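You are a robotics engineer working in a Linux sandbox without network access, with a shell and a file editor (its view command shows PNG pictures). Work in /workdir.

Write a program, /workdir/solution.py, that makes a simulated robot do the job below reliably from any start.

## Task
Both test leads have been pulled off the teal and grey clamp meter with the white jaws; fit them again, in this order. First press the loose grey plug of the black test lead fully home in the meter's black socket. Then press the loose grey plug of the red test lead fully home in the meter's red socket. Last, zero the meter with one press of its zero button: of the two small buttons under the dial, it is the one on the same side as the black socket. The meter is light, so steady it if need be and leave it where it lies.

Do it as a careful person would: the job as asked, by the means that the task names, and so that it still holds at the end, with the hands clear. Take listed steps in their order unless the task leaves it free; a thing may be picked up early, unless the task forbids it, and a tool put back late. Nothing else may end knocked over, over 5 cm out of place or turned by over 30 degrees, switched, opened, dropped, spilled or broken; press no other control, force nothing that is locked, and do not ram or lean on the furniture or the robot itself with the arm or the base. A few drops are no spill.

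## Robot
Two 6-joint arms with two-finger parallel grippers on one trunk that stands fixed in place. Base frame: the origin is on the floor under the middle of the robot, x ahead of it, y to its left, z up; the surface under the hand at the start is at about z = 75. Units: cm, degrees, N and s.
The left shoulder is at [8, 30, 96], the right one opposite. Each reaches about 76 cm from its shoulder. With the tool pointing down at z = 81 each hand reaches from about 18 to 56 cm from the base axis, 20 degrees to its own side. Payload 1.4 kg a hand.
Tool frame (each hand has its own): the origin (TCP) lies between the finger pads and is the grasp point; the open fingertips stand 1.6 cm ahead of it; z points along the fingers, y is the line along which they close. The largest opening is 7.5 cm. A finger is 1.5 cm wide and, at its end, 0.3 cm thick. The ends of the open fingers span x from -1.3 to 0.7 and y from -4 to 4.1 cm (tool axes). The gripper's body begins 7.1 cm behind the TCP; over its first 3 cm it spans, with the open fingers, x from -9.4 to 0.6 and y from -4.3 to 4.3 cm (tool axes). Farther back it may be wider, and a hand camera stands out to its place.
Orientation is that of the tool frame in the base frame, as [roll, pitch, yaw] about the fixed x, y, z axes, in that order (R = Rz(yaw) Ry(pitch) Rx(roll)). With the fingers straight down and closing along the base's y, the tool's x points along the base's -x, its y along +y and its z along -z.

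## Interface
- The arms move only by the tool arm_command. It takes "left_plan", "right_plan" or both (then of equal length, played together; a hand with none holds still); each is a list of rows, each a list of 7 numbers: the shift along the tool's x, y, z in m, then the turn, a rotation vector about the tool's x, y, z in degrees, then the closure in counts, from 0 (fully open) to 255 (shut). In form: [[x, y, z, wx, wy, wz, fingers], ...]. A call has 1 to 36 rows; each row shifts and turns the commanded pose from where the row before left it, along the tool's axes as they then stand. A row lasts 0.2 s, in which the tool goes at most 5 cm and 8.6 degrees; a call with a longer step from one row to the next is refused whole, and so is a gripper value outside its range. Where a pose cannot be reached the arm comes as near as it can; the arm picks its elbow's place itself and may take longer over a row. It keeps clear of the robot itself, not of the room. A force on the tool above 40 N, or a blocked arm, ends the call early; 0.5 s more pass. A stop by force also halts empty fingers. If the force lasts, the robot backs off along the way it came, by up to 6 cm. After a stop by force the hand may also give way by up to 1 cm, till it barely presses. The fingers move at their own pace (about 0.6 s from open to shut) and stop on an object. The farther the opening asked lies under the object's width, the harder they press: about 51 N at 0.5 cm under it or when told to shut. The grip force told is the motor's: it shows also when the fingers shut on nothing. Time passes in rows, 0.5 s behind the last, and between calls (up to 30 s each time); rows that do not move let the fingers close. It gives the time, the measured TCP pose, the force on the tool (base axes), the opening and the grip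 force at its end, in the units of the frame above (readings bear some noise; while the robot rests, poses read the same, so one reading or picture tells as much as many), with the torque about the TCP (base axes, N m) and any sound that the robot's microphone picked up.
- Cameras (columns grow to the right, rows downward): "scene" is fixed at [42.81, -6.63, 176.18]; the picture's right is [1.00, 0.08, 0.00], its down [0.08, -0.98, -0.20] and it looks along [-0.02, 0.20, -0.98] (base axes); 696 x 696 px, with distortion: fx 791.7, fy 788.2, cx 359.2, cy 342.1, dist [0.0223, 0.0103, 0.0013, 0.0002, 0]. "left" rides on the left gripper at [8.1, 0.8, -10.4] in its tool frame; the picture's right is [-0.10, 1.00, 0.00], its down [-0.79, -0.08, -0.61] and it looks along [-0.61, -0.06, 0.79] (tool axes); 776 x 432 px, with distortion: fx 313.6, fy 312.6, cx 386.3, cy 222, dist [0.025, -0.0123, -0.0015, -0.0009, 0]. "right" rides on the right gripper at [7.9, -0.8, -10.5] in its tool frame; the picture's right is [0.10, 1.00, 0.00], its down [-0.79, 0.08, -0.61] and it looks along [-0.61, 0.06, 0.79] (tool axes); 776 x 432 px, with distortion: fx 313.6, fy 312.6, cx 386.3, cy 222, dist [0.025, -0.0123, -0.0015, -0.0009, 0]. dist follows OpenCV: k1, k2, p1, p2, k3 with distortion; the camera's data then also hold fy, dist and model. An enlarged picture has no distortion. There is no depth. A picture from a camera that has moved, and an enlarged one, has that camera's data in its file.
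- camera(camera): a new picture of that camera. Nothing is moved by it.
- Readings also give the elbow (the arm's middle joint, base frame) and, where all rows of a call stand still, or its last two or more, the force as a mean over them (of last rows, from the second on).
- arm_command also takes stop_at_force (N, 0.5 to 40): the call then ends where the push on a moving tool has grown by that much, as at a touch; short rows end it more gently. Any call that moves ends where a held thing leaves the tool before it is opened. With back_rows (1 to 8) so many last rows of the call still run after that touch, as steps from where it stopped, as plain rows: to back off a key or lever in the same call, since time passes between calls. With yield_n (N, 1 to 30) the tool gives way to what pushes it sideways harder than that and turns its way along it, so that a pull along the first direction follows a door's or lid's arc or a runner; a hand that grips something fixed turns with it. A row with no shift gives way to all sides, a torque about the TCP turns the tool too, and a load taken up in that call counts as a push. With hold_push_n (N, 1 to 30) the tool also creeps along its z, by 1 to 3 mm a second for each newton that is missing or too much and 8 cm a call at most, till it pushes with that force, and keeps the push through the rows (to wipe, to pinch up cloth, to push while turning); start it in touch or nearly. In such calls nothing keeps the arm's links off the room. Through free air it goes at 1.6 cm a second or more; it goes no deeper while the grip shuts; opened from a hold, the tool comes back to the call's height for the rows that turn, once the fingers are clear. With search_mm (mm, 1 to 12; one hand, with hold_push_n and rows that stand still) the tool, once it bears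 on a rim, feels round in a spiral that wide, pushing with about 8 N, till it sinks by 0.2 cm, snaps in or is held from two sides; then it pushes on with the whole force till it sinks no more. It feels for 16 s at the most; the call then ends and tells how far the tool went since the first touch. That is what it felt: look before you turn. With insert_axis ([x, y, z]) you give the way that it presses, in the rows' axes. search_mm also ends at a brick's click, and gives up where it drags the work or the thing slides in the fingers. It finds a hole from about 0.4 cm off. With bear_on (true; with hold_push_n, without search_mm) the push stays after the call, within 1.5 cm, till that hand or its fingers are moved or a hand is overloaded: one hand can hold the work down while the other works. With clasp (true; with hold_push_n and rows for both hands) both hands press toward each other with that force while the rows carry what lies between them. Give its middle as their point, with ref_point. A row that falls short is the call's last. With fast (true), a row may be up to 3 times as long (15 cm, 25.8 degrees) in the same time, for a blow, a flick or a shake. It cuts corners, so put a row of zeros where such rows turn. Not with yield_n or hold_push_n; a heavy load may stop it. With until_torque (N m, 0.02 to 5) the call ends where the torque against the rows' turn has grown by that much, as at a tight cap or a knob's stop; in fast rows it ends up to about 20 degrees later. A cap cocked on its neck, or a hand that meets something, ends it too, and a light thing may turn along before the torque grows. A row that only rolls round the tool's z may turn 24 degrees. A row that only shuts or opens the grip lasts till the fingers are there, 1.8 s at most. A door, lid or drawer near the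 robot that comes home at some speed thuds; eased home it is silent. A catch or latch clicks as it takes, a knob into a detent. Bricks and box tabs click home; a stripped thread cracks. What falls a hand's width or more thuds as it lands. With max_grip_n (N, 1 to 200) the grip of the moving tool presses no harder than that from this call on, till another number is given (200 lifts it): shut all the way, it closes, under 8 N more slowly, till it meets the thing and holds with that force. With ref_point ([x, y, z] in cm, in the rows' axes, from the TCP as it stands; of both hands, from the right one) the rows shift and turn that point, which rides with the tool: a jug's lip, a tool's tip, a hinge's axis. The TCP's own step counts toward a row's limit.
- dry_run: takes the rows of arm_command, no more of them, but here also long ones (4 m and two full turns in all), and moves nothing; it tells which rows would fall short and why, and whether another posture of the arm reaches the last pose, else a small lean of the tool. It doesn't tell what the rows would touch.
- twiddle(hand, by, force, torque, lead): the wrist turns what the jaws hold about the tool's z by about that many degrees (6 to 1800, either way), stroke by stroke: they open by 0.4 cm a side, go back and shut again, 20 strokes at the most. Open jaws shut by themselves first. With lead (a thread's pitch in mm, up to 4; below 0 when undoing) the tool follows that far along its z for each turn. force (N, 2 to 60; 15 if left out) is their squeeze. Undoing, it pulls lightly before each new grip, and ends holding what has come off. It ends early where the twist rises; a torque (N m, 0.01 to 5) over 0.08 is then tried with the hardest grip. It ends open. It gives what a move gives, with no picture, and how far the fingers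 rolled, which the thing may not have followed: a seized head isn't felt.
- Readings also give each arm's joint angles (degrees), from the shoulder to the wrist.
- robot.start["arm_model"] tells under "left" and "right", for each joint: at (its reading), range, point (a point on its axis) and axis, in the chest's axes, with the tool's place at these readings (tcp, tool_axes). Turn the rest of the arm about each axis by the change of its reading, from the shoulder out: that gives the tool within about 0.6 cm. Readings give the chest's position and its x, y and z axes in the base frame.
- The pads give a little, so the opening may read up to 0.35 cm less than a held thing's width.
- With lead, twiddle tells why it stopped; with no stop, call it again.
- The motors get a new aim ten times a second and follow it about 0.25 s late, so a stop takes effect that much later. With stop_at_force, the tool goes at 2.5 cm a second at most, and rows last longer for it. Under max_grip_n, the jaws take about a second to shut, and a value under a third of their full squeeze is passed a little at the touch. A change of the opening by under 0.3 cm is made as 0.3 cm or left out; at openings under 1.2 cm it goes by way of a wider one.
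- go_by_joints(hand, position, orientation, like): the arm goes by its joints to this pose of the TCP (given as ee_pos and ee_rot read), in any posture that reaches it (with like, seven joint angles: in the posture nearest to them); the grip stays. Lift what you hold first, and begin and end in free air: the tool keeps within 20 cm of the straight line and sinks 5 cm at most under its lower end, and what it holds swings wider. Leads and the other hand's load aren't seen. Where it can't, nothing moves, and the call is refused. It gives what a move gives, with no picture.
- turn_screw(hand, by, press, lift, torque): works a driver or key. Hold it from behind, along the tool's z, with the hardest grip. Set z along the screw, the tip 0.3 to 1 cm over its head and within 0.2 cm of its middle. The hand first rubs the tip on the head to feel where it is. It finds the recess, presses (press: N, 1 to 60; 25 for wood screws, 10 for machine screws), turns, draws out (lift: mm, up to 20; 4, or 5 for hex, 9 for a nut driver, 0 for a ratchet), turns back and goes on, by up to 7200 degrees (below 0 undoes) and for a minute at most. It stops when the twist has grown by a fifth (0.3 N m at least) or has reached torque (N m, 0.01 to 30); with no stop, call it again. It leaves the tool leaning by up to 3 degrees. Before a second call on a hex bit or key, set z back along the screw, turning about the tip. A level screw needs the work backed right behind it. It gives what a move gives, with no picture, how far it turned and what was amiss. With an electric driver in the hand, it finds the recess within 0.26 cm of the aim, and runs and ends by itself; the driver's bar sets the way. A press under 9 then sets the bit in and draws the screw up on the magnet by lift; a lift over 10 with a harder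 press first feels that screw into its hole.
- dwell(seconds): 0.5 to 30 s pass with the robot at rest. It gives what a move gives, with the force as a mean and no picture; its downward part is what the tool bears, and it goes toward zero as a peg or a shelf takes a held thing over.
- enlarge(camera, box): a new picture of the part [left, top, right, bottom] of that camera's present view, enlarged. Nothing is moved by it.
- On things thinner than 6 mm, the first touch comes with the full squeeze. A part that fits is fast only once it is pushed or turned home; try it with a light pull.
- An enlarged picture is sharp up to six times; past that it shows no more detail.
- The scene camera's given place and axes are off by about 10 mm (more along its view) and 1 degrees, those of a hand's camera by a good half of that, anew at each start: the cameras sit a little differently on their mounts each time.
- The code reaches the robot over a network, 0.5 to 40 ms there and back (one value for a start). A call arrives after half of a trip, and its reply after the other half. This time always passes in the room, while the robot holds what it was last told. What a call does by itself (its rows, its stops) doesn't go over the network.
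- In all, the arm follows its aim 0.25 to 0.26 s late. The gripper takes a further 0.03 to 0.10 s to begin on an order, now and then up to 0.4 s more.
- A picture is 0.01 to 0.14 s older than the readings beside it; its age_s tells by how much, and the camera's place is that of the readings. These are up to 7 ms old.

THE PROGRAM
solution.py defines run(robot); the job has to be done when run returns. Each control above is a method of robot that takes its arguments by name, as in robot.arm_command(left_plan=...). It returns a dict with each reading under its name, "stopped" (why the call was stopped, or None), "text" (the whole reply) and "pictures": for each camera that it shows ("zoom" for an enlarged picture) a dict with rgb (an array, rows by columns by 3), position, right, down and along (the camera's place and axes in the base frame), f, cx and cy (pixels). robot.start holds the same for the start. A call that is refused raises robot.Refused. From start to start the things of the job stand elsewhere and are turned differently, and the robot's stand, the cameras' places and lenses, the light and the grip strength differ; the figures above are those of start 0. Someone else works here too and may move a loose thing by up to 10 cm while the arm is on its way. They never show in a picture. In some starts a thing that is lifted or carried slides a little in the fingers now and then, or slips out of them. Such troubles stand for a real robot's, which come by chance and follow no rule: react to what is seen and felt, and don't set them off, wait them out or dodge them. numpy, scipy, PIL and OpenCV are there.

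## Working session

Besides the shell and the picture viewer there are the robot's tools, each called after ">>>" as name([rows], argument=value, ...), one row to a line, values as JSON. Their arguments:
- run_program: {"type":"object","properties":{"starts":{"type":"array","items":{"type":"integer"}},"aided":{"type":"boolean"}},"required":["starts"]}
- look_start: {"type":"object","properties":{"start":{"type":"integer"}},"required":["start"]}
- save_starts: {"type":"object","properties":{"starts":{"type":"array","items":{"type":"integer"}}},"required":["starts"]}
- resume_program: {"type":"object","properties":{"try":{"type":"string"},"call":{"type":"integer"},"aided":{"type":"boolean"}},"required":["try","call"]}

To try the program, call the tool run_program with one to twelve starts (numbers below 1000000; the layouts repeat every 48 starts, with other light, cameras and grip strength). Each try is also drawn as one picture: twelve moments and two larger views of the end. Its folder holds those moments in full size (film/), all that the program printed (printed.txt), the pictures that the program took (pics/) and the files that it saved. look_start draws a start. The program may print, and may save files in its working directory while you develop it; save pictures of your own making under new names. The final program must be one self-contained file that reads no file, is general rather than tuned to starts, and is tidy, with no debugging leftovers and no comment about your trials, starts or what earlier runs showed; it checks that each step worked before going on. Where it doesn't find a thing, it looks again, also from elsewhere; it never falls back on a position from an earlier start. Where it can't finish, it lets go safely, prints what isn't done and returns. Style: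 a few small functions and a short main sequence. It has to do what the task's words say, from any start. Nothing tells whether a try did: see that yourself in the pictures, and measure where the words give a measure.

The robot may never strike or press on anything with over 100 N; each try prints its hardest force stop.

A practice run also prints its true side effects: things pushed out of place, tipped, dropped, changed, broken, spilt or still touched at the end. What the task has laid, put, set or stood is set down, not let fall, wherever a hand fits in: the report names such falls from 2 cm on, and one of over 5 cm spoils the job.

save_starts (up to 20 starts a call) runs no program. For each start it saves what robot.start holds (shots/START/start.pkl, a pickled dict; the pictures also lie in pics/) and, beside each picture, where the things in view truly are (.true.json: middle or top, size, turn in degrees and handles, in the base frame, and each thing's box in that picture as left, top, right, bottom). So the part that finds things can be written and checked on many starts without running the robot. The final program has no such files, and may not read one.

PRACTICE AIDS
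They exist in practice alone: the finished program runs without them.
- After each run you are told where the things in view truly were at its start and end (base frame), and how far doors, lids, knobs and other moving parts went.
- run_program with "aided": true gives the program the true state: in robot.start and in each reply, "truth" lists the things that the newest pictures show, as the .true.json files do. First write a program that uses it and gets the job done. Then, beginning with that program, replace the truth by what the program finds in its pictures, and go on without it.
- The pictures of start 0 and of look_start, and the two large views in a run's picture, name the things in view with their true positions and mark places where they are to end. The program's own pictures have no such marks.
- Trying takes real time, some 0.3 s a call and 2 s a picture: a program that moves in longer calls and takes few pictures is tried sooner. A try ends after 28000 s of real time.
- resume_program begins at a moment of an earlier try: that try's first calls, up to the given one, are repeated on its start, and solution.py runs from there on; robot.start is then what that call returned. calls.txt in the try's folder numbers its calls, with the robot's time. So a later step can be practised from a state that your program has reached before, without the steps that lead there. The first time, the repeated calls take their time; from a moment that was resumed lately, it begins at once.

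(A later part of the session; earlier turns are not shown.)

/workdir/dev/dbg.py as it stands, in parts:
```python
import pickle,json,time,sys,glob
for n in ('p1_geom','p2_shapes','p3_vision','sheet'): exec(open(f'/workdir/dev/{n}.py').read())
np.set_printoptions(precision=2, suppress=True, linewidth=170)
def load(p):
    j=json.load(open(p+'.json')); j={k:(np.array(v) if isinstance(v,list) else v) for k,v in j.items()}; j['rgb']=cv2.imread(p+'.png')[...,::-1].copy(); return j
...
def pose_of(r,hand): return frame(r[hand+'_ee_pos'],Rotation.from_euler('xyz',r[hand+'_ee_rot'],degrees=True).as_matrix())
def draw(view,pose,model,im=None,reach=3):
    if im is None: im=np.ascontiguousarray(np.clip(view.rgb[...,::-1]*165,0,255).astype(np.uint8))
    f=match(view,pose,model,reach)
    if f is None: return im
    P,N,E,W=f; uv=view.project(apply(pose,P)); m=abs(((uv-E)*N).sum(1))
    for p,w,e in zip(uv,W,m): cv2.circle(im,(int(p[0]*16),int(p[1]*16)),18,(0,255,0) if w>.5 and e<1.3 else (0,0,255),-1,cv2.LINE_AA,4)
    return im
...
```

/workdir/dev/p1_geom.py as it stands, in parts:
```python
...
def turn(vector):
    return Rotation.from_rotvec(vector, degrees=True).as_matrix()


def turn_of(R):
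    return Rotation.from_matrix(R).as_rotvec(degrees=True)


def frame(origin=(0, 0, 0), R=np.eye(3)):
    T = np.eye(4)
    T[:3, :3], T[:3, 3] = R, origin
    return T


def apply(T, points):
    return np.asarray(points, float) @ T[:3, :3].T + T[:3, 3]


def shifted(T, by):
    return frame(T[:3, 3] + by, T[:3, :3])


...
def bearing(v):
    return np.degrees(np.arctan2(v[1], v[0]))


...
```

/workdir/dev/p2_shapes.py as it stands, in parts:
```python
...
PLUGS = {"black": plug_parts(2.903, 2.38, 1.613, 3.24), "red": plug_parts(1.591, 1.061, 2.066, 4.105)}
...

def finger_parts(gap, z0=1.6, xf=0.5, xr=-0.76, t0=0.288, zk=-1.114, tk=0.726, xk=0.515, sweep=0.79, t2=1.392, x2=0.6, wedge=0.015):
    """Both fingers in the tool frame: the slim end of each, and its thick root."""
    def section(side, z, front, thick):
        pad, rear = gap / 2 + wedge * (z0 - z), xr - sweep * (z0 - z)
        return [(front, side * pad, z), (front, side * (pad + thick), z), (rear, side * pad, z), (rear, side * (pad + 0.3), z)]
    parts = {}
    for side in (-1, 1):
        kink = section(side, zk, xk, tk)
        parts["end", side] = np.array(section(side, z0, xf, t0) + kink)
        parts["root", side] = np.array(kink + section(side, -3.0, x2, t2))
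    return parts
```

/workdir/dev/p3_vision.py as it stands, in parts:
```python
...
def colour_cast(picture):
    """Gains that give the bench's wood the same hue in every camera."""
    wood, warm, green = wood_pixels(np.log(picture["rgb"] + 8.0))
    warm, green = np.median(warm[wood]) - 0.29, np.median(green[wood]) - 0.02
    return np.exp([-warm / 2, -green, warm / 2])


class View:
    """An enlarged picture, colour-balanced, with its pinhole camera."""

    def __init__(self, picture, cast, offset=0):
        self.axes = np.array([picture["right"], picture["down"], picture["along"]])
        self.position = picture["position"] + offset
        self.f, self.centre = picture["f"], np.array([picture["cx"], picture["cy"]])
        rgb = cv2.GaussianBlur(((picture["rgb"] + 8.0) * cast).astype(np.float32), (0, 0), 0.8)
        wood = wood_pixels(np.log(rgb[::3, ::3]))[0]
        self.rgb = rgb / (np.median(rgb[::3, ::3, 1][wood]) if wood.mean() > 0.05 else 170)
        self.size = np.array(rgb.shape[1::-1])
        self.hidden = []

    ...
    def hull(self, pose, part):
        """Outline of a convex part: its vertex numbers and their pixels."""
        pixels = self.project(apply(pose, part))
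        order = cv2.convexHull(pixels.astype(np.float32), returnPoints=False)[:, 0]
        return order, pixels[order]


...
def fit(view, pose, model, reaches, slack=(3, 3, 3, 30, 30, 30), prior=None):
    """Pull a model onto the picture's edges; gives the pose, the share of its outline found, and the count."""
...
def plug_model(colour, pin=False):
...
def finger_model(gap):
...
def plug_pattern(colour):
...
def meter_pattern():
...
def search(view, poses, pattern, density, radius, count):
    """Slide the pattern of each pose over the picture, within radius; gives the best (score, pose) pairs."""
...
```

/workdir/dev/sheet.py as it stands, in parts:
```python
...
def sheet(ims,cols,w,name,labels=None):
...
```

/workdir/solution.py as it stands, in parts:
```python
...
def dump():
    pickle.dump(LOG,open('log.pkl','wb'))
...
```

```bash
cd /workdir; sed -i 's/z0=1.6, xf=0.5, xr=-0.76, t0=0.288, zk=-1.114, tk=0.726, xk=0.515, sweep=0.79, t2=1.392, x2=0.6/z0=1.45, xf=0.69, xr=-0.57, t0=0.288, zk=-1.264, tk=0.726, xk=0.705, sweep=0.79, t2=1.392, x2=0.79/; s/section(side, -3.0, x2, t2)/section(side, -3.15, x2, t2)/' dev/p2_shapes.py
cat > dev/p4_arm.py <<'E'

# ---------------------------------------------------------------- the arms

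SHOULDER = {"left": np.array([6.0, 30, 96]), "right": np.array([6.0, -30, 96])}
UPPER_ARM, FOREARM, WRIST, HAND = 26.39, 25.22, 7.39, np.array([4.4, 0, 16.72])
LIMITS = np.array([[-120, -80, 14, -84, -80, -113], [120, 100, 150, 84, 80, 113]])
PLAY = np.array([0.7, 1.6, 1.2, 1.6, 1.4, 1.2])
DOWN = np.diag([-1.0, 1, -1])


def tool(origin, heading, tilt=0.0, roll=0.0):
    """A pose with the fingers down, leaning by tilt toward heading, that is, away from the hand's camera."""
    return frame(origin, turn(heading * Z) @ turn(-tilt * Y) @ turn(roll * X) @ DOWN)


def joints_of(side, T):
    """Swing, shoulder, elbow, and the wrist's pitch, yaw and roll for a tool pose; the elbow is 0 if out of reach."""
    R = T[:3, :3]
    wrist = T[:3, 3] - R @ HAND - SHOULDER[side]
    swing = bearing(wrist)
    local = turn(-swing * Z) @ R
    pitch, yaw = np.arctan2(local[0, 2], local[2, 2]) % (2 * np.pi), np.arcsin(np.clip(local[1, 2], -1, 1))
    out, up = np.hypot(*wrist[:2]) - 2 - WRIST * np.sin(pitch), wrist[2] - WRIST * np.cos(pitch)
    elbow = np.arccos(np.clip((out ** 2 + up ** 2 - UPPER_ARM ** 2 - FOREARM ** 2) / (2 * UPPER_ARM * FOREARM), -1, 1))
    shoulder = np.arctan2(out, up) - np.arctan2(FOREARM * np.sin(elbow), UPPER_ARM + FOREARM * np.cos(elbow))
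    return np.append(swing, np.degrees([shoulder, elbow, pitch - shoulder - elbow - np.radians(13.78), yaw, np.arctan2(local[1, 0], local[1, 1])]))


def pose_at(side, joints):
    swing, shoulder, elbow, bend, yaw, roll = joints
    pitch = shoulder + elbow + bend + 13.78
    links = turn(shoulder * Y) @ Z * UPPER_ARM + turn((shoulder + elbow) * Y) @ Z * FOREARM + turn(pitch * Y) @ Z * WRIST
    R = turn(swing * Z) @ turn(pitch * Y) @ turn(-yaw * X) @ turn(roll * Z)
    return frame(SHOULDER[side] + turn(swing * Z) @ (links + 2 * X) + R @ HAND, R)


def leeway(side, T):
    """Degrees to the nearest joint limit; the camera meets the forearm before the wrist's own limit."""
    q = joints_of(side, T)
    return min(*(q - LIMITS[0]), *(LIMITS[1] - q), 72 + abs(q[5]) / 4 - q[3])


def between(A, B, share):
    step = turn_of(A[:3, :3].T @ B[:3, :3])
    return frame(A[:3, 3] + share * (B[:3, 3] - A[:3, 3]), A[:3, :3] @ turn(share * step))


def steps(A, B, length, rotation=6.0):
    count = max(np.linalg.norm(B[:3, 3] - A[:3, 3]) / length, np.linalg.norm(turn_of(A[:3, :3].T @ B[:3, :3])) / rotation, 1e-6)
    return [between(A, B, share) for share in np.linspace(0, 1, int(np.ceil(count)) + 1)[1:]]


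class Arm:
    """One arm with its camera. `aim` is the commanded pose, `pose` the one that is read."""

    def __init__(self, robot, side):
        self.robot, self.side, self.opening = robot, side, 7.5
        self.read(robot.start)
        self.aim = self.pose
        picture = robot.start["pictures"][side]
        self.cast, self.size = colour_cast(picture), np.array(picture["rgb"].shape[1::-1])
        self.lens = picture["f"], np.array([picture["cx"], picture["cy"]])
        self.camera = inv(self.pose) @ frame(picture["position"], np.array([picture["right"], picture["down"], picture["along"]]).T)
        self.mount = None

    def read(self, reply):
        self.reply = reply
        self.pose = frame(reply[self.side + "_ee_pos"], Rotation.from_euler("xyz", reply[self.side + "_ee_rot"], degrees=True).as_matrix())
        self.gap, self.force = reply[self.side + "_finger_gap"], np.array(reply[self.side + "_force"])

    def play(self, poses, **options):
        """Run through poses, one row each; True unless the robot stopped early."""
        closure = int(np.clip(round(255 * (1 - self.opening / 7.5)), 0, 255))
        for first in range(0, len(poses), 36):
            rows = []
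            for pose in poses[first:first + 36]:
                step = inv(self.aim) @ pose
                rows.append([*map(float, step[:3, 3] / 100), *map(float, turn_of(step[:3, :3])), closure])
                self.aim = pose
            self.read(self.robot.arm_command(**{self.side + "_plan": rows}, **options))
            LOG.append(dict(tag="move", side=self.side, aim=self.aim, r={k: v for k, v in self.reply.items() if k != "pictures"}))
            if self.reply["stopped"]:
                print("   stopped:", self.reply["stopped"])
                self.aim = self.pose
                return False
        return True

    def slide(self, goal, length=2.0, **options):
        return self.play(steps(self.aim, goal, length), **options)

    def travel(self, goal, length=3.0):
        """Through free air by the joints, never lower than at the ends."""
        start, end = joints_of(self.side, self.aim), joints_of(self.side, goal)
        poses, last = [], self.aim
        count = int(abs(end - start).max() / 4) + 1
        for share in np.linspace(0, 1, count + 1)[1:]:
            pose = pose_at(self.side, start + share * (end - start))
            pose[2, 3] = max(pose[2, 3], self.aim[2, 3] + share * (goal[2, 3] - self.aim[2, 3]))
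            poses += steps(last, pose, length, 8.0)
            last = pose
        return self.play(poses)

    def settle(self, goal, onward):
        """Come to rest at the commanded goal with every joint's friction taken up for a move along onward."""
        joints = joints_of(self.side, goal)
        signs = np.where(joints_of(self.side, shifted(goal, 0.5 * onward)) - joints > -0.03, 1, -1)
        before = pose_at(self.side, joints - signs * PLAY)
        return self.play(steps(self.aim, before, 1.5) + [before] + [between(before, goal, s) for s in (0.4, 0.7, 0.9, 1, 1)])

    def grip(self, opening, **options):
        self.opening = opening
        return self.play([self.aim] * 3, **options)

    def look(self, points, margin=1.0):
        """An enlarged picture that holds these points."""
        camera = self.pose @ (np.eye(4) if self.mount is None else self.mount) @ self.camera
        local = apply(inv(camera), points)
        f, centre = self.lens
        pixels = f * local[:, :2] / np.maximum(local[:, 2:], 3) + centre
        picture = enlarge(self.robot, self.side, self.size, pixels, margin * f / max(local[:, 2].min(), 3))
        fix = np.eye(4) if self.mount is None else self.pose @ self.mount @ inv(self.pose)
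        view = View(picture, self.cast, fix)
        if self.mount is not None:
            view.hidden = [view.hull(self.pose, part)[1] for part in finger_parts(self.gap).values()]
        LOG.append(dict(tag="view", side=self.side, pic=picture, cast=self.cast, fix=fix, pose=self.pose, gap=self.gap, truth=TRUTH[0]))
        return view

    def calibrate(self):
        """Find how the camera sits on its mount from the fingertips it shows."""
        self.mount = None
        view = self.look(apply(self.pose, np.vstack(list(finger_parts(self.gap).values()))[[0, 1, 4, 16, 17, 20]]), 1.8)
        fits = [fit(view, self.pose @ frame(start), finger_model(self.gap), (1.0, 0.8, 0.5, 0.3, 0.2, 0.1, 0.05), (1, 1, 1, 0.3, 0.3, 0.3), self.pose)
                for start in (0 * X, 0.8 * X, -0.8 * X, 0.6 * Y, -0.6 * Y)]
        pose, share, _ = max(fits, key=lambda f: f[2])
        self.mount = inv(pose) @ self.pose
        print("mount", self.side, self.mount[:3, 3], share)
        return share > 0.7


def enlarge(robot, camera, size, pixels, margin):
    low, high = pixels.min(0) - margin, pixels.max(0) + margin
    half = size / 2 * np.clip(((high - low) / size).max(), 1 / 6, 1)
    middle = np.clip((low + high) / 2, half, size - half)
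    reply = robot.enlarge(camera=camera, box=[int(round(v)) for v in (*(middle - half), *(middle + half))])
    TRUTH[0] = reply.get("truth")
    return reply["pictures"]["zoom"]


LOG, TRUTH = [], [None]

E
python3 - <<'E'
s=open('/workdir/dev/p3_vision.py').read()
s=s.replace('''cast, offset=0):
        self.axes = np.array([picture["right"], picture["down"], picture["along"]])
        self.position = picture["position"] + offset''','''cast, fix=np.eye(4)):
        self.axes = np.array([picture["right"], picture["down"], picture["along"]]) @ fix[:3, :3].T
        self.position = apply(fix, picture["position"])''')
open('/workdir/dev/p3_vision.py','w').write(s)
s=open('/workdir/dev/dbg.py').read()
s=s.replace("'p3_vision','sheet'","'p3_vision','p4_arm','sheet'")
open('/workdir/dev/dbg.py','w').write(s)
E
cat > dev/t8.py <<'E'
exec(open('dev/dbg.py').read())
for T in (tool([40,10,85],-20,30),tool([40,10,85],60,10,20),tool([45,0,80],-110,-10,-20)):
    q=joints_of('left',T); print(q,abs(pose_at('left',q)-T).max())
E
python3 dev/t8.py
cat > dev/e3.py <<'E'
import pickle
np.set_printoptions(precision=2, suppress=True, linewidth=170)
def attitudes(yaws,rolls,pitches): return [turn(y*Z)@turn(p*Y)@turn(r*X) for y in yaws for r in rolls for p in pitches]
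def tru(name):
    for t in TRUTH[0] or []:
        if t['name']==name: return t['centre'],t.get('yaw'),t.get('tilt')
def corners(c): return np.vstack([PLUGS[c][n][::8] for n in ('barrel','tail','pin')])
def see_plug(arm,c,guess,wide):
    v=arm.look(apply(guess,corners(c)),3.0 if wide else 0.8)
    if wide:
        cand=[p for s,p in search(v,[frame(guess[:3,3],R) for R in attitudes(range(0,360,15),(-40,-20,0,20,40),(0,))],*plug_pattern(c),4,3)]
    else: cand=[guess]
    p,q,n=max([fit(v,p,plug_model(c),(0.5,0.4,0.3,0.2,0.1,0.05,0.03)) for p in cand],key=lambda r:r[2])
    LOG[-1].update(obj=c,fit=p)
    print('plug',c,p[:3,3],p[:3,2],round(bearing(p[:3,0])),round(q,2),round(n)); return p
def see_meter(arm,guess,wide,hide=None):
    v=arm.look(apply(guess,[[-1.5,2.5,0],[-1.5,-2.5,0],[5,2.5,0],[5,-2.5,0],[0,0,3]]),3.0 if wide else 0.3)
    if hide: v.hidden+=[v.hull(arm.pose@hide[1],p)[1] for p in PLUGS[hide[0]].values()]
    if wide: cand=[p for s,p in search(v,[guess@frame(R=turn(a*Z)) for a in (-10,-5,0,5,10)],*meter_pattern(),4,2)]
    else: cand=[guess]
    p,q,n=max([fit(v,p,meter_model,(0.6,0.4,0.3,0.2,0.1,0.05,0.03)) for p in cand],key=lambda r:r[2])
    LOG[-1].update(obj='meter',fit=p)
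    print('meter',p[:3,3],p[:3,2],round(bearing(p[:3,0])),round(q,2),round(n)); return p
def grasp_of(c,flip,tilt):
    G=tool([0,0,0],180*flip,tilt); h={'black':1.9,'red':1.2}[c]
    return shifted(G,h*Z-G[:3,:3]@[-0.1,0,0.9])
def state(arm,tag):
    q=joints_of(arm.side,arm.pose); print(tag,'pos',arm.pose[:3,3],'dq',joints_of(arm.side,arm.aim)-q,'F',arm.force,arm.reply[arm.side+'_ft_torque'],'gap',arm.gap,[ (k,v) for k,v in arm.reply.items() if 'sound' in k or 'heard' in k])
def servo(arm,want,onward,tag):
    d=inv(arm.pose)@want
    print(tag,'err',arm.pose[:3,:3]@d[:3,3],turn_of(d[:3,:3]))
    return d
def run(robot):
    try: main(robot)
    finally: pickle.dump(LOG,open('log.pkl','wb'))
def main(robot):
    tr={t['name']:t for t in robot.start['truth']}
    c='black'; arm=Arm(robot,'left'); arm.grip(3.0); arm.calibrate()
    t=tr['black meter plug']; yaw=t['yaw']+24
    P=frame(np.array(t['centre'])-turn(t['yaw']*Z)@[1.27,.52,1.45],turn(yaw*Z))
    m=tr['clamp meter']; M=frame(tr['meter zero button']['centre'],turn((m['yaw']+90)*Z))@frame([-3.45,-1.1,-0.1])
    TILT=25
    flip=max((0,1),key=lambda f:leeway('left',P@grasp_of(c,f,TILT))); g=grasp_of(c,flip,TILT); print('flip',flip)
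    arm.travel(shifted(P@g,6*Z)); P=see_plug(arm,c,P,True)
    arm.settle(shifted(P@g,2.5*Z),-Z); state(arm,'hover')
    for i in range(3):
        P=see_plug(arm,c,P,False); d=servo(arm,P@frame(2.5*Z)@g,-Z,'pick')
        if i<2: arm.settle(arm.aim@d,-Z); state(arm,'hover')
    arm.slide(shifted(arm.aim,-2.5*P[:3,2]),0.6); state(arm,'down')
    P=see_plug(arm,c,P,False); servo(arm,P@g,-Z,'at')
    arm.grip(0); state(arm,'grip'); print(arm.reply['left_grasp_force'])
    H=inv(arm.pose)@see_plug(arm,c,P,False); print('held',(g@H)[:3,3],turn_of((g@H)[:3,:3]))
    arm.slide(shifted(arm.aim,9*Z)); state(arm,'up')
    H=inv(arm.pose)@see_plug(arm,c,arm.pose@H,False); print('held',(g@H)[:3,3],turn_of((g@H)[:3,:3]))
    head=bearing(M[:3,3]-SHOULDER['left'])
    S=frame([0,1.1,0],turn((head-bearing(M[:3,0])+180*flip)*Z))
    arm.travel(shifted(M@S@inv(H),6*Z)); 
    H=inv(arm.pose)@see_plug(arm,c,arm.pose@H,False); print('held',(g@H)[:3,3],turn_of((g@H)[:3,:3]))
    M=see_meter(arm,M,True,(c,H))
    arm.settle(M@S@frame(1.5*Z)@inv(H),-M[:3,2])
    for i in range(4):
        M=see_meter(arm,M,False,(c,H)); d=servo(arm,M@S@frame(1.5*Z)@inv(H),-Z,'ins'); print(tru('black meter plug'))
        if i<3: arm.settle(arm.aim@d,-M[:3,2]); state(arm,'hover')
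    for i in range(9):
        good=arm.slide(shifted(arm.aim,-0.5*M[:3,2]),0.2); state(arm,'push%d'%i)
        M=see_meter(arm,M,False,(c,H)); Q=inv(M@S)@arm.pose@H; print('   rel',Q[:3,3],turn_of(Q[:3,:3]),tru('black meter plug'),tru('clamp meter'))
        if not good or abs(arm.force[2])>30: print(arm.reply['text']); break
    H=inv(arm.pose)@see_plug(arm,c,arm.pose@H,False); print('held',(g@H)[:3,3],turn_of((g@H)[:3,:3]))
    arm.slide(shifted(arm.pose,0*Z),0.4); state(arm,'relax')
    arm.grip(2.5); arm.slide(shifted(arm.aim,5*Z),1)
    P=see_plug(arm,c,M@S,False); M=see_meter(arm,M,False); Q=inv(M@S)@P; print('   rel',Q[:3,3],turn_of(Q[:3,:3]),tru('black meter plug'),tru('clamp meter'))
E
cat dev/p[1-4]_*.py dev/e3.py > solution.py
```

```text
[-31.82  17.18 104.11  15.46   5.88 -10.27] 7.105427357601002e-15
[-28.37  52.08  47.14  87.03   9.95 -91.9 ] 1.4210854715202004e-14
[-42.61  84.52   0.   103.95   1.1   65.41] 4.733169734792256
```

>>> run_program(starts=[4], aided=true)

```text
start 4: the program ran to its end; ended at 54 s after 51 calls; force stops 0; side effects: none; picture: runs/006_start4/film.png
truly, at the start (base frame, cm): black meter plug middle [34.4, 10.6, 76.4], turned -157.0 degrees; clamp meter middle [57.5, 0.9, 76.5], turned -96.0 degrees; red meter plug middle [31.0, -2.1, 75.6], turned 41.0 degrees; meter zero button middle [51.2, 2.6, 78.1], slid to -0.0 (shut 0.0, open 0.1); needle post six middle [39.5, -35.5, 78.7], turned to 0.0 degrees (shut 0.0, open 25.0); needle post seven middle [38.1, -35.4, 78.7], turned to 0.0 degrees (shut 0.0, open 25.0); probe needle four middle [42.2, -35.4, 78.9], slid to 0.0 (shut 0.0, open 1.2); needle point three middle [44.6, -33.0, 78.8], turned to 0.2 degrees (shut 0.0, open -6.0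); needle post five middle [40.9, -35.5, 78.7], turned to 0.0 degrees (shut 0.0, open 25.0); circuit board middle [43.6, -26.6, 78.6], turned 177.0 degrees; needle post four middle [42.4, -35.7, 78.7], turned to 0.0 degrees (shut 0.0, open 25.0); probe station middle [42.8, -30.5, 76.4], turned 176.0 degrees; board holder middle [43.6, -26.6, 77.9], turned 177.0 degrees; needle point two middle [45.9, -33.2, 78.8], turned to 0.2 degrees (shut 0.0, open -6.0); needle post three middle [43.9, -35.8, 78.7], turned to 0.0 degrees (shut 0.0, open 25.0); needle point one middle [46.9, -33.2, 78.8], turned to 0.2 degrees (shut 0.0, open -6.0)
truly, at the end (base frame, cm): black meter plug middle [34.5, 0.2, 76.4], turned 167.0 degrees; clamp meter middle [57.5, 0.8, 76.5], turned -96.0 degrees; red meter plug middle [30.3, -2.1, 75.6], turned 54.0 degrees; meter zero button middle [51.2, 2.6, 78.1], slid to -0.0 (shut 0.0, open 0.1); meter hold button middle [51.0, 0.4, 78.1], slid to -0.0 (shut 0.0, open 0.1); meter dial middle [54.1, 1.2, 78.5], turned to 35.0 degrees (shut 0.0, open 105.0); needle post six middle [39.5, -35.5, 78.7], turned to 0.0 degrees (shut 0.0, open 25.0); needle post seven middle [38.1, -35.4, 78.7], turned to 0.0 degrees (shut 0.0, open 25.0); probe needle four middle [42.2, -35.4, 78.9], slid to 0.0 (shut 0.0, open 1.2); needle point three middle [44.6, -33.0, 78.8], turned to 0.2 degrees (shut 0.0, open -6.0); needle post five middle [40.9, -35.5, 78.7], turned to 0.0 degrees (shut 0.0, open 25.0); circuit board middle [43.6, -26.6, 78.6], turned 177.0 degrees; needle post four middle [42.4, -35.7, 78.7], turned to 0.0 degrees (shut 0.0, open 25.0); probe station middle [42.8, -30.5, 76.4], turned 176.0 degrees; board holder middle [43.6, -26.6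, 77.9], turned 177.0 degrees; needle point two middle [45.9, -33.2, 78.8], turned to 0.2 degrees (shut 0.0, open -6.0)
truly, parts that move: meter zero button slides from 0 (shut) to 1 (open) mm: -0 at the start, -0 to -0 on the way, -0 at the end; needle post six turns from 0 (shut) to 25 (open) degrees: 0 at the start, 0 to 0 on the way, 0 at the end; needle post seven turns from 0 (shut) to 25 (open) degrees: 0 at the start, 0 to 0 on the way, 0 at the end; probe needle four slides from 0 (shut) to 12 (open) mm: 0 at the start, 0 to 0 on the way, 0 at the end; needle point three turns from 0 (shut) to -6 (open) degrees: 0.2 at the start, 0.2 to 0.2 on the way, 0.2 at the end; needle post five turns from 0 (shut) to 25 (open) degrees: 0 at the start, 0 to 0 on the way, 0 at the end; needle post four turns from 0 (shut) to 25 (open) degrees: 0 at the start, 0 to 0 on the way, 0 at the end; needle point two turns from 0 (shut) to -6 (open) degrees: 0.2 at the start, 0.2 to 0.2 on the way, 0.2 at the end
], 121.0, 1) ([57.5, 0.9, 76.5], -96.0, 0)
push2 pos [47.45  4.15 80.72] dq [ 0.18  0.58  0.67 -0.68  0.36  0.28] F [ 0.2 -1.4  1.7] [-0.02, 0.07, 0.04] gap 0.97 []
meter [47.55  2.75 77.8 ] [ 0.02 -0.04  1.  ] -8 0.55 101
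   rel [-0.   -0.24  0.16] [-0.82  0.23  0.16] ([46.5, 4.2, 79.8], 121.0, 1) ([57.5, 0.9, 76.5], -96.0, 0)
push3 pos [47.49  4.15 80.42] dq [ 0.16  0.68  0.99 -1.11  0.37  0.27] F [ 0.4 -1.4  3.4] [0.05, 0.02, 0.02] gap 0.97 []
meter [47.58  2.71 77.78] [ 0.02 -0.04  1.  ] -7 0.53 100
   rel [-0.   -0.27 -0.12] [-0.85  0.15  0.09] ([46.5, 4.2, 79.5], 121.0, 1) ([57.5, 0.9, 76.5], -96.0, 0)
push4 pos [47.5   4.15 80.4 ] dq [ 0.17  1.2   1.23 -1.77  0.38  0.28] F [0.1 0.2 6.8] [0.02, 0.05, 0.0] gap 0.97 []
meter [47.57  2.71 77.76] [ 0.02 -0.04  1.  ] -7 0.55 102
   rel [-0.02 -0.28 -0.12] [-0.83  0.27  0.08] ([46.5, 4.2, 79.5], 121.0, 1) ([57.5, 0.9, 76.5], -96.0, 0)
push5 pos [47.51  4.15 80.38] dq [ 0.17  1.73  1.46 -2.43  0.39  0.28] F [ 1.3 -1.7  8.4] [0.04, 0.1, 0.04] gap 0.97 []
meter [47.58  2.7  77.73] [ 0.02 -0.03  1.  ] -7 0.54 100
   rel [-0.02 -0.28 -0.1 ] [-0.89  0.26  0.03] ([46.6, 4.2, 79.5], 121.0, 1) ([57.5, 0.9, 76.5], -96.0, 0)
push6 pos [47.5   4.13 80.37] dq [ 0.2   2.3   1.64 -3.08  0.39  0.32] F [ 0.8 -0.8 10.1] [0.0, 0.08, 0.02] gap 0.97 []
meter [47.57  2.72 77.7 ] [ 0.02 -0.04  1.  ] -7 0.56 104
   rel [-0.05 -0.25 -0.09] [-0.78  0.53  0.11] ([46.6, 4.2, 79.5], 121.0, 1) ([57.5, 0.8, 76.5], -96.0, 0)
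push7 pos [47.5   4.13 80.33] dq [ 0.19  3.01  1.45 -3.3   0.46  0.23] F [-1.5  0.1 12.2] [0.05, 0.08, 0.04] gap 0.97 []
meter [47.59  2.68 77.63] [ 0.02 -0.03  1.  ] -7 0.56 106
   rel [-0.02 -0.27 -0.06] [-0.84  0.55 -0.22] ([46.6, 4.2, 79.5], 121.0, 1) ([57.5, 0.8, 76.5], -96.0, 0)
push8 pos [47.51  4.12 80.32] dq [ 0.21  3.59  1.63 -3.95  0.42  0.35] F [-1.7  0.5 14.2] [0.03, 0.14, 0.05] gap 0.97 []
meter [47.56  2.71 77.66] [ 0.02 -0.04  1.  ] -7 0.54 102
   rel [-0.08 -0.27 -0.09] [-0.74  0.93  0.05] ([46.6, 4.1, 79.5], 121.0, 1) ([57.5, 0.8, 76.5], -96.0, 0)
plug black [48.02  3.92 77.54] [-0.01 -0.04  1.  ] 145 0.73 40
held [-0.11 -0.08 -0.1 ] [-0.51  0.11  2.89]
relax pos [47.53  4.06 80.44] dq [-0.06  0.07  0.16 -0.17  0.33 -0.05] F [ 2.2 -2.2  0.5] [0.01, 0.05, 0.01] gap 0.97 []
plug black [47.31  3.41 77.52] [ 0.43 -0.11  0.89] 132 0.21 25
meter [47.51  2.76 77.89] [ 0.01 -0.05  1.  ] -7 0.49 155
   rel [ 0.    0.57 -0.4 ] [ 13.24 -21.85  -9.94] ([34.5, 0.2, 76.4], 167.0, 1) ([57.5, 0.8, 76.5], -96.0, 0)
```

```bash
cd /workdir; head -48 runs/006_start4/printed.txt | cut -c1-170; cat > dev/show.py <<'E'
exec(open('/workdir/dev/dbg.py').read())
def getview(l):
    v=View(l['pic'],l['cast'],l['fix'])
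    if l['side']!='scene' and not np.allclose(l['fix'],np.eye(4)): v.hidden=[v.hull(l['pose'],p)[1] for p in finger_parts(l['gap']).values()]
    return v
def views(run): return [l for l in pickle.load(open(glob.glob(f'/workdir/runs/{run}*/log.pkl')[0],'rb')) if l['tag']=='view']
if __name__=='__main__' and len(sys.argv)>1:
    V=views(sys.argv[1]); idx=[int(a) for a in sys.argv[2:]] or range(len(V)); ims=[]
    for i in idx:
        l=V[i]; v=getview(l); im=np.ascontiguousarray(l['pic']['rgb'][...,::-1])
        if 'fit' in l: draw(v,l['fit'],meter_model if l['obj']=='meter' else plug_model(l['obj']),im)
        ims.append(im)
    sheet(ims,3,560,'a',list(idx))
E
python3 dev/show.py 006 1 4 5 6 7 8 9 12 13 16 22 23
```

```text
mount left [ 0.67  0.15 -1.09] 0.9810427
flip 1
plug black [35.05 12.27 74.92] [-0.02 -0.05  1.  ] -135 0.97 112
hover pos [34.81 11.29 80.35] dq [ 0.2   0.07  0.8  -0.38  0.67  0.22] F [ 0.4 -0.9  2.2] [0.0, 0.06, 0.01] gap 3.02 []
plug black [35.29 12.31 74.91] [-0.03 -0.07  1.  ] -134 0.96 115
pick err [-0.02  0.35 -0.32] [-0.96 -1.94  0.04]
hover pos [34.74 11.72 80.07] dq [ 0.23  0.29  0.56 -0.34  0.51  0.22] F [-1.9  1.   1.1] [-0.09, 0.03, 0.03] gap 3.02 []
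plug black [35.27 12.33 74.89] [-0.03 -0.07  1.  ] -134 1.0 117
pick err [ 0.03 -0.08 -0.05] [-0.11  0.09 -0.04]
hover pos [34.73 11.76 80.04] dq [ 0.05  0.68  0.02  0.13  0.64 -0.14] F [-1.6  0.   1.4] [-0.05, 0.04, 0.01] gap 3.02 []
plug black [35.28 12.32 74.91] [-0.03 -0.07  1.  ] -134 0.99 116
pick err [ 0.05 -0.13 -0.01] [-0.2  -0.07 -0.04]
down pos [34.84 11.77 77.72] dq [ 0.24  0.64  0.64 -0.78  0.62  0.18] F [ 0.6 -1.3  1.9] [0.01, 0.11, 0.02] gap 3.02 []
plug black [35.93 12.42 74.64] [-0.09 -0.04  0.99] -136 0.51 49
at err [ 0.51  0.21 -0.46] [ 3.65 -1.38 -0.2 ]
grip pos [34.83 11.86 77.6 ] dq [ 0.19  0.46  0.54 -0.58  0.5   0.01] F [-0.2 -0.6  1.9] [-0.06, 0.0, 0.03] gap 0.99 []
56.1
plug black [35.46 12.48 74.83] [-0.07 -0.05  1.  ] -133 0.42 24
held [-0.21  0.09 -0.15] [2.33 0.78 1.78]
up pos [34.39 12.2  85.69] dq [ 0.2  -0.84 -0.05 -0.16  0.54 -0.24] F [ 0.3  0.9 -2.7] [-0.02, -0.01, -0.07] gap 0.97 []
plug black [34.69 12.77 82.99] [-0.01 -0.08  1.  ] -132 0.77 42
held [ 0.04 -0.04 -0.07] [0.21 0.02 2.42]
plug black [47.55  2.98 84.18] [ 0.   -0.01  1.  ] 146 0.9 48
held [-0.   -0.06 -0.03] [ 0.   -0.1   2.76]
meter [47.53  2.9  77.87] [ 0.02 -0.04  1.  ] -8 0.65 283
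meter [47.54  2.86 77.89] [ 0.01 -0.04  1.  ] -7 0.49 128
ins err [ 0.    0.5  -0.65] [-1.22  0.32  0.03]
([46.3, 3.5, 81.9], 121.0, 1)
hover pos [47.19  4.28 81.96] dq [ 0.3   0.66 -0.1  -0.21  0.27  0.3 ] F [-3.1  0.6  0.8] [-0.02, 0.1, 0.02] gap 0.97 []
meter [47.56  2.79 77.84] [ 0.02 -0.04  1.  ] -8 0.5 106
ins err [ 0.2  -0.32  0.15] [ 0.85  0.19 -0.12]
([46.2, 4.3, 81.0], 121.0, 1)
hover pos [47.47  3.81 82.34] dq [ 0.3   0.58  0.58 -0.76  0.51  0.46] F [-0.1 -0.2  1.9] [-0.04, 0.07, 0.0] gap 0.97 []
meter [47.51  2.86 77.91] [ 0.01 -0.04  1.  ] -7 0.49 119
ins err [-0.17  0.2  -0.16] [-0.88 -0.16  0.2 ]
([46.5, 3.8, 81.4], 121.0, 0)
hover pos [47.41  4.15 81.92] dq [ 0.13  0.36  0.33 -0.24  0.47  0.23] F [-1.6  1.3  0.6] [-0.03, -0.01, 0.06] gap 0.97 []
meter [47.48  2.85 77.9 ] [ 0.01 -0.04  1.  ] -7 0.52 112
ins err [-0.15 -0.15  0.25] [ 0.04  0.04 -0.23]
([46.5, 4.1, 81.0], 121.0, 1)
push0 pos [47.39  4.13 81.62] dq [ 0.21  0.62  0.35 -0.4   0.35  0.32] F [ 2.2 -1.7  1.2] [0.0, 0.1, -0.01] gap 0.97 []
meter [47.55  2.79 77.81] [ 0.02 -0.04  1.  ] -8 0.51 108
   rel [ 0.05 -0.17  1.05] [-0.85  0.33  0.2 ] ([46.4, 4.2, 80.7], 121.0, 1) ([57.5, 0.9, 76.5], -96.0, 0)
push1 pos [47.43  4.16 81.18] dq [ 0.16  0.69  0.35 -0.37  0.38  0.27] F [ 0.  -0.1  1.2] [0.0, 0.07, 0.01] gap 0.97 []
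meter [47.54  2.77 77.78] [ 0.02 -0.04  1.  ] -8 0.52 101
   rel [ 0.01 -0.23  0.64] [-0.83  0.34  0.15] ([46.5, 4.2, 80.3], 121.0, 1) ([57.5, 0.9, 76.5], -96.0, 0)
push2 pos [47.45  4.15 80.72] dq [ 0.18  0.58  0.67 -0.68  0.36  0.28] F [ 0.2 -1.4  1.7] [-0.02, 0.07, 0.04] gap 0.97 []
meter [47.55  2.75 77.8 ] [ 0.02 -0.04  1.  ] -8 0.55 101
```

View /workdir/viz/a.png

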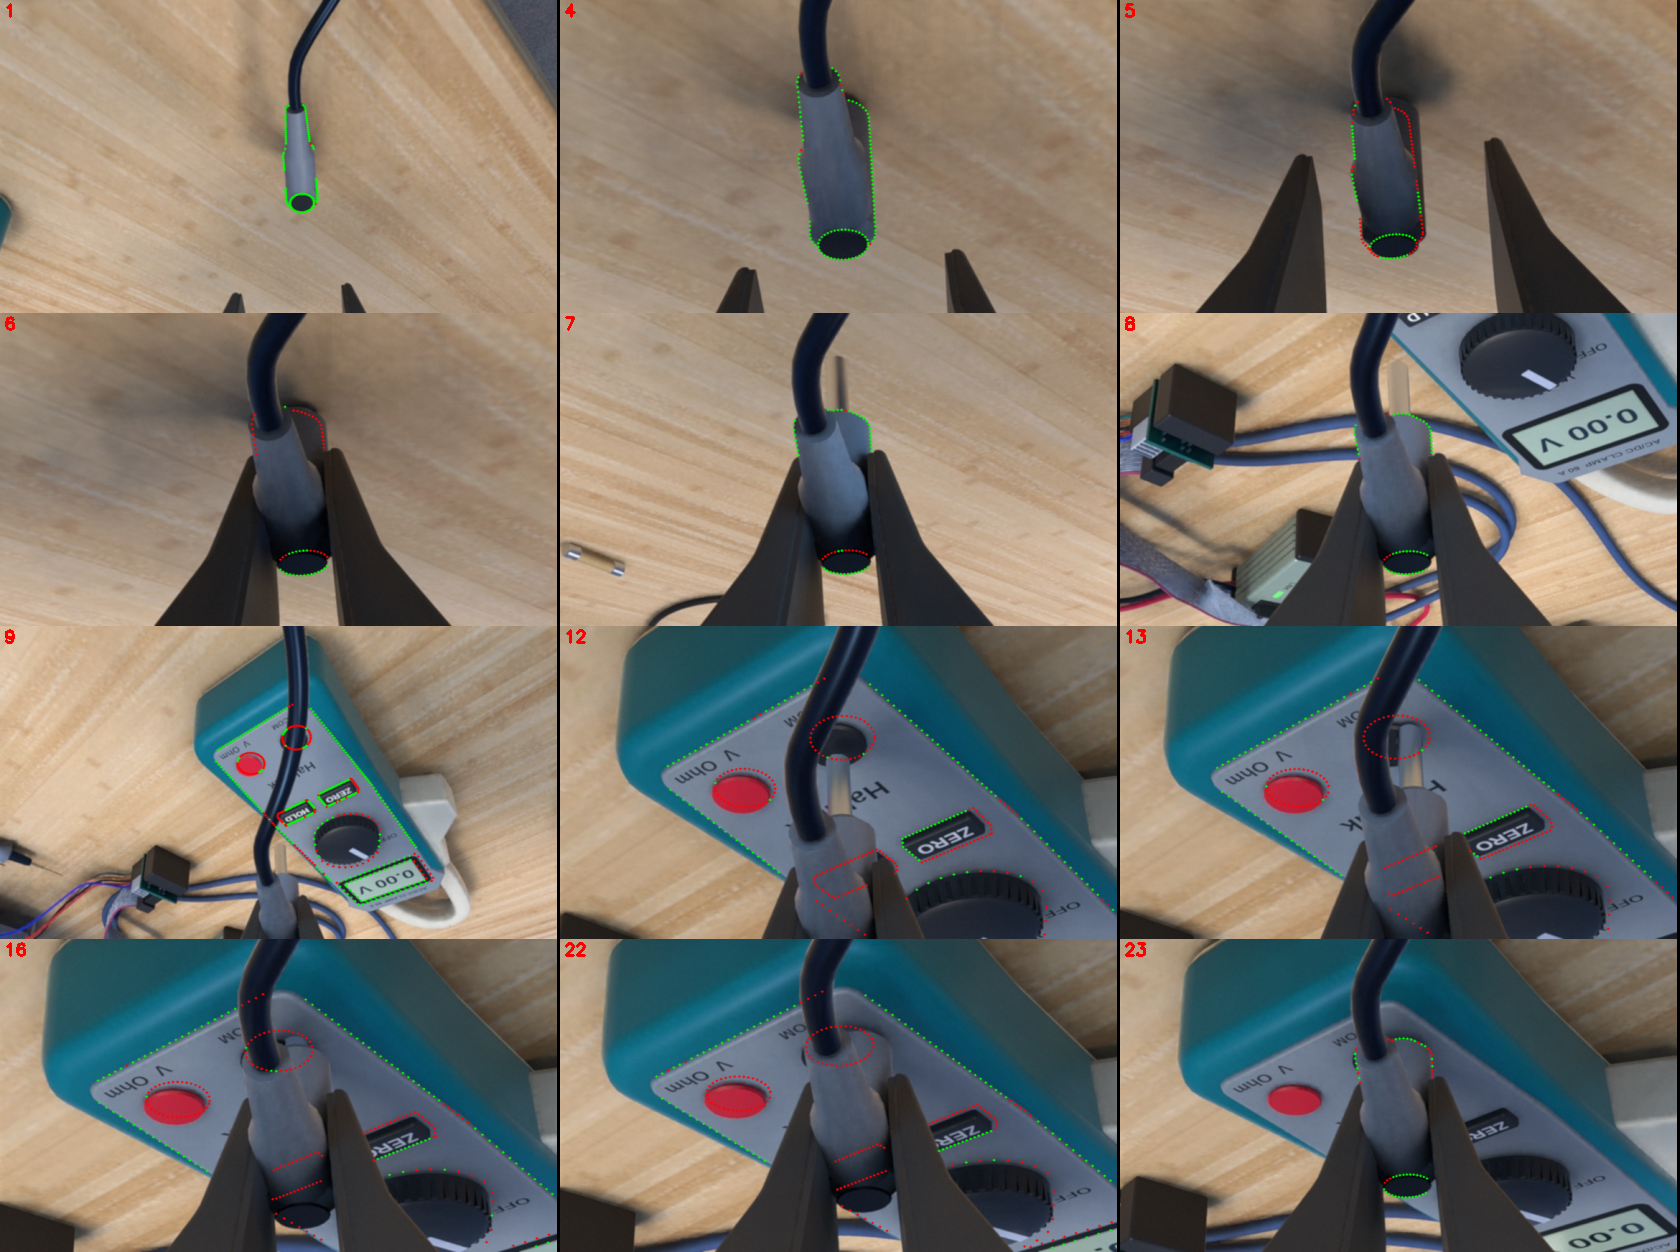

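```bash
cd /workdir; cat > dev/t9.py <<'E'
exec(open('dev/dbg.py').read())
L=[l for l in pickle.load(open('runs/006_start4/log.pkl','rb')) if l['tag']=='move']
def jac(side,q):
    T=pose_at(side,q); J=[]
    for e in np.eye(6):
        U=pose_at(side,q+e*0.01); J.append(np.r_[(U[:3,3]-T[:3,3])/100,np.radians(turn_of(U[:3,:3]@T[:3,:3].T))]/np.radians(0.01))
    return np.array(J).T
for l in L:
    r=l['r']; q=joints_of('left',pose_of(r,'left')); tau=-jac('left',q).T@np.r_[r['left_force'],r['left_ft_torque']]
    print(joints_of('left',l['aim'])-q,tau,q.round(1),r['left_joint angles'][1::2], r['time_s'])
E
python3 dev/t9.py; grep -v '^[lrct]' <<< "$(python3 -c "
import pickle
L=[l for l in pickle.load(open('/workdir/runs/006_start4/log.pkl','rb')) if l['tag']=='move']
for l in L: print(l['r']['text'])")" | head
```

```text
[-0.06  0.   -0.    0.    0.    0.04] [-0.1   0.12  0.04 -0.08 -0.1  -0.05] [ 0.4 26.5 79.3 60.6 -0.4  0.3] [26.6, 93.1, 89.6] 1.4
[-0.42 -0.42  0.15 -0.13  0.46 -0.67] [-0.08  0.49  1.24  0.75 -0.07  0.06] [-37.5  22.5  97.3  44.5  24.4 -83.8] [22.7, 111.1, 114.5] 6.7
[ 0.2   0.07  0.8  -0.38  0.67  0.22] [0.17 0.8  0.76 0.18 0.03 0.03] [-39.2  25.7 101.2  36.9  27.  -84. ] [25.7, 115.2, 117.0] 9.9
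[ 0.23  0.29  0.56 -0.34  0.51  0.22] [ 0.03  0.05 -0.58 -0.47  0.11 -0.05] [-39.8  26.4 101.4  37.2  29.2 -85. ] [26.4, 115.3, 119.2] 12.0
[ 0.05  0.68  0.02  0.13  0.64 -0.14] [ 0.28  0.25 -0.21 -0.29  0.17 -0.04] [-39.6  26.3 101.6  36.9  29.  -84.8] [26.4, 115.5, 119.0] 14.4
[ 0.24  0.64  0.64 -0.78  0.62  0.18] [0.25 0.75 0.8  0.22 0.09 0.03] [-39.5  29.8 102.6  32.5  29.  -84.8] [29.9, 116.6, 119.0] 16.1
[ 0.19  0.46  0.54 -0.58  0.5   0.01] [0.18 0.68 0.48 0.09 0.06 0.06] [-39.4  30.  102.7  32.3  29.1 -84.6] [30.2, 116.5, 119.1] 17.8
[ 0.2  -0.84 -0.05 -0.16  0.54 -0.24] [-0.24 -0.86 -0.7  -0.05 -0.02 -0.06] [-39.5  20.1  95.6  50.8  29.1 -84.4] [20.2, 109.6, 119.1] 19.6
[ 0.2   0.28 -0.03 -0.61 -0.24  0.31] [-0.03 -0.21 -0.27 -0.2  -0.07  0.02] [-33.   38.8  64.7  38.1  -1.1   3.1] [38.9, 78.5, 88.8] 25.1
[ 0.37  0.4   0.8  -0.69  0.5   0.44] [ 0.5   0.53  0.21 -0.09  0.24  0.11] [-32.5  42.8  67.4  32.9  -2.1   5.9] [42.8, 81.2, 87.8] 28.0
[ 0.3   0.66 -0.1  -0.21  0.27  0.3 ] [ 0.53 -0.11 -0.83 -0.73  0.24  0.11] [-32.3  42.6  69.6  31.1  -0.7   6.2] [42.8, 83.3, 89.3] 30.2
[ 0.3   0.58  0.58 -0.76  0.51  0.46] [0.11 0.86 0.52 0.07 0.1  0.04] [-32.2  43.6  67.   33.1  -1.8   6. ] [43.7, 80.7, 88.2] 32.7
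[ 0.13  0.36  0.33 -0.24  0.47  0.23] [-0.18  0.02 -0.49 -0.43 -0.05  0.06] [-32.2  43.1  68.8  31.3  -0.8   6.2] [43.2, 82.6, 89.2] 35.1
[ 0.21  0.62  0.35 -0.4   0.35  0.32] [0.14 0.88 1.19 0.64 0.1  0.01] [-32.3  43.3  69.3  30.6  -0.7   6.2] [43.4, 83.1, 89.2] 36.5
[ 0.16  0.69  0.35 -0.37  0.38  0.27] [0.03 0.51 0.3  0.02 0.04 0.03] [-32.3  43.7  69.7  29.6  -0.8   6.2] [43.8, 83.5, 89.2] 38.0
[ 0.18  0.58  0.67 -0.68  0.36  0.28] [0.49 0.89 0.75 0.26 0.21 0.1 ] [-32.3  44.2  69.9  29.1  -0.7   6.2] [44.4, 83.6, 89.2] 39.4
[ 0.16  0.68  0.99 -1.11  0.37  0.27] [0.46 1.72 1.29 0.4  0.12 0.04] [-32.2  44.6  70.   28.6  -0.8   6.2] [44.7, 83.8, 89.2] 40.8
[ 0.17  1.2   1.23 -1.77  0.38  0.28] [-0.11  3.13  1.87  0.31 -0.04 -0.01] [-32.2  44.5  70.1  28.4  -0.8   6.2] [44.7, 83.9, 89.2] 42.1
[ 0.17  1.73  1.46 -2.43  0.39  0.28] [0.33 4.15 2.97 0.84 0.11 0.06] [-32.2  44.5  70.3  28.2  -0.8   6.2] [44.6, 84.0, 89.2] 43.4
[ 0.2   2.3   1.64 -3.08  0.39  0.32] [0.11 4.84 3.18 0.76 0.05 0.03] [-32.2  44.4  70.4  28.   -0.8   6.2] [44.5, 84.2, 89.2] 44.8
[ 0.19  3.01  1.45 -3.3   0.46  0.23] [0.31 5.42 2.92 0.28 0.08 0.06] [-32.2  44.2  71.   27.4  -0.9   6.3] [44.3, 84.8, 89.2] 46.2
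[ 0.21  3.59  1.63 -3.95  0.42  0.35] [0.18 6.26 3.32 0.27 0.07 0.08] [-32.2  44.2  71.1  27.2  -0.8   6.2] [44.3, 84.8, 89.2] 47.6
[-0.06  0.07  0.16 -0.17  0.33 -0.05] [0.33 0.66 1.14 0.7  0.13 0.03] [-32.2  44.1  70.9  27.4  -1.2   6.3] [44.2, 84.7, 88.8] 50.4
[-0.09  0.06  0.15 -0.15  0.35 -0.08] [ 0.04  0.64  0.73  0.38  0.02 -0.03] [-32.1  44.1  70.9  27.3  -1.2   6.3] [44.2, 84.7, 88.8] 51.7
[-0.08 -0.96 -0.35  0.37  0.33 -0.11] [-0.12 -1.42 -1.26 -0.46 -0.03  0.04] [-32.1  41.   66.5  35.9  -1.2   6.3] [41.0, 80.4, 88.8] 53.2
```

```bash
cd /workdir; python3 - <<'E'
s=open('dev/e3.py').read()
open('dev/ecommon.py','w').write(s[:s.index('def main')])
E
cat > dev/e4.py <<'E'
def main(robot):
    tr={t['name']:t for t in robot.start['truth']}
    m=tr['clamp meter']; M=frame(tr['meter zero button']['centre'],turn((m['yaw']+90)*Z))@frame([-3.45,-1.1,-0.1])
    for side in ('right','left'):
        arm=Arm(robot,side); home=arm.aim; sg=1 if side=='left' else -1
        arm.travel(tool([34,20*sg,90],-20*sg,10)); arm.calibrate()
        rad=bearing(M[:3,3]-SHOULDER[side])
        for dh,tilt,dist in ((0,0,17),(0,25,19),(70,5,16),(-70,10,17),(40,30,20),(-95,-5,15)):
            G=tool([0,0,0],rad+dh,tilt); a=np.radians(22)
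            G[:3,3]=apply(M,[4.5,0,0])-G[:3,:3]@(arm.camera[:3,3]+dist*np.array([-np.sin(a),0,np.cos(a)]))
            G[2,3]=max(G[2,3],82.5)
            if leeway(side,G)<2: print('no',side,dh,tilt); continue
            arm.travel(G); v=arm.look(apply(M,[[-1.5,2.5,0],[-1.5,-2.5,0],[12,2.5,0],[12,-2.5,0]]),1.5); LOG[-1].update(guess=M)
        if side=='right': arm.travel(home)
    rng=np.random.default_rng(0)
    for G0 in (tool([36,14,84],-25,20),tool([57,3,84],-28,35)):
        arm.travel(G0)
        def jp(q): return pose_at('left',q)
        def s0(G): return [between(arm.aim,G,s) for s in (.3,.6,.9,1,1)]
        def s1(G,k=1,sg=np.array([1,1,1,-1,1,1])):
            b=jp(joints_of('left',G)-k*sg*PLAY); return steps(arm.aim,b,1.5)+[b]+[between(b,G,s) for s in (0.4,0.7,0.9,1,1)]
        def s2(G):
            b=jp(joints_of('left',G)-1.5*np.array([1,1,1,-1,1,1])*PLAY); return steps(arm.aim,b,1.5)+[b,b]+[between(b,G,s) for s in (.2,.4,.55,.7,.8,.9,.95,1,1)]
        def s3(G):
            q=joints_of('left',G); return [jp(q+a*np.array([1,1,-1,1,1,1])*PLAY*.8) for a in (.5,1,0,-.85,0,.7,0,-.6,0,.5,0,-.4,0,.3,0,-.2,0,0)]
        def s4(G):
            b=shifted(G,[0.4,0.8,2.0]); return steps(arm.aim,b,1.5)+[b]+[between(b,G,s) for s in (.2,.4,.6,.75,.9,1,1)]
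        for name,s in (('direct',s0),('play',s1),('slowplay',s2),('dither',s3),('cart',s4)):
            E=[];Q=[]
            for i in range(7):
                G=shifted(G0,rng.uniform(-.3,.3,3)); arm.play(s(G))
                E.append(np.r_[arm.pose[:3,3]-G[:3,3],turn_of(arm.pose[:3,:3]@G[:3,:3].T)]); Q.append(joints_of('left',G)-joints_of('left',arm.pose))
            print(name,'mean',np.mean(E,0),'sd',np.std(E,0),'dq',np.mean(Q,0),np.std(Q,0))
E
cat dev/p[1-4]_*.py dev/ecommon.py dev/e4.py > solution.py
```

```text
(no output)
```

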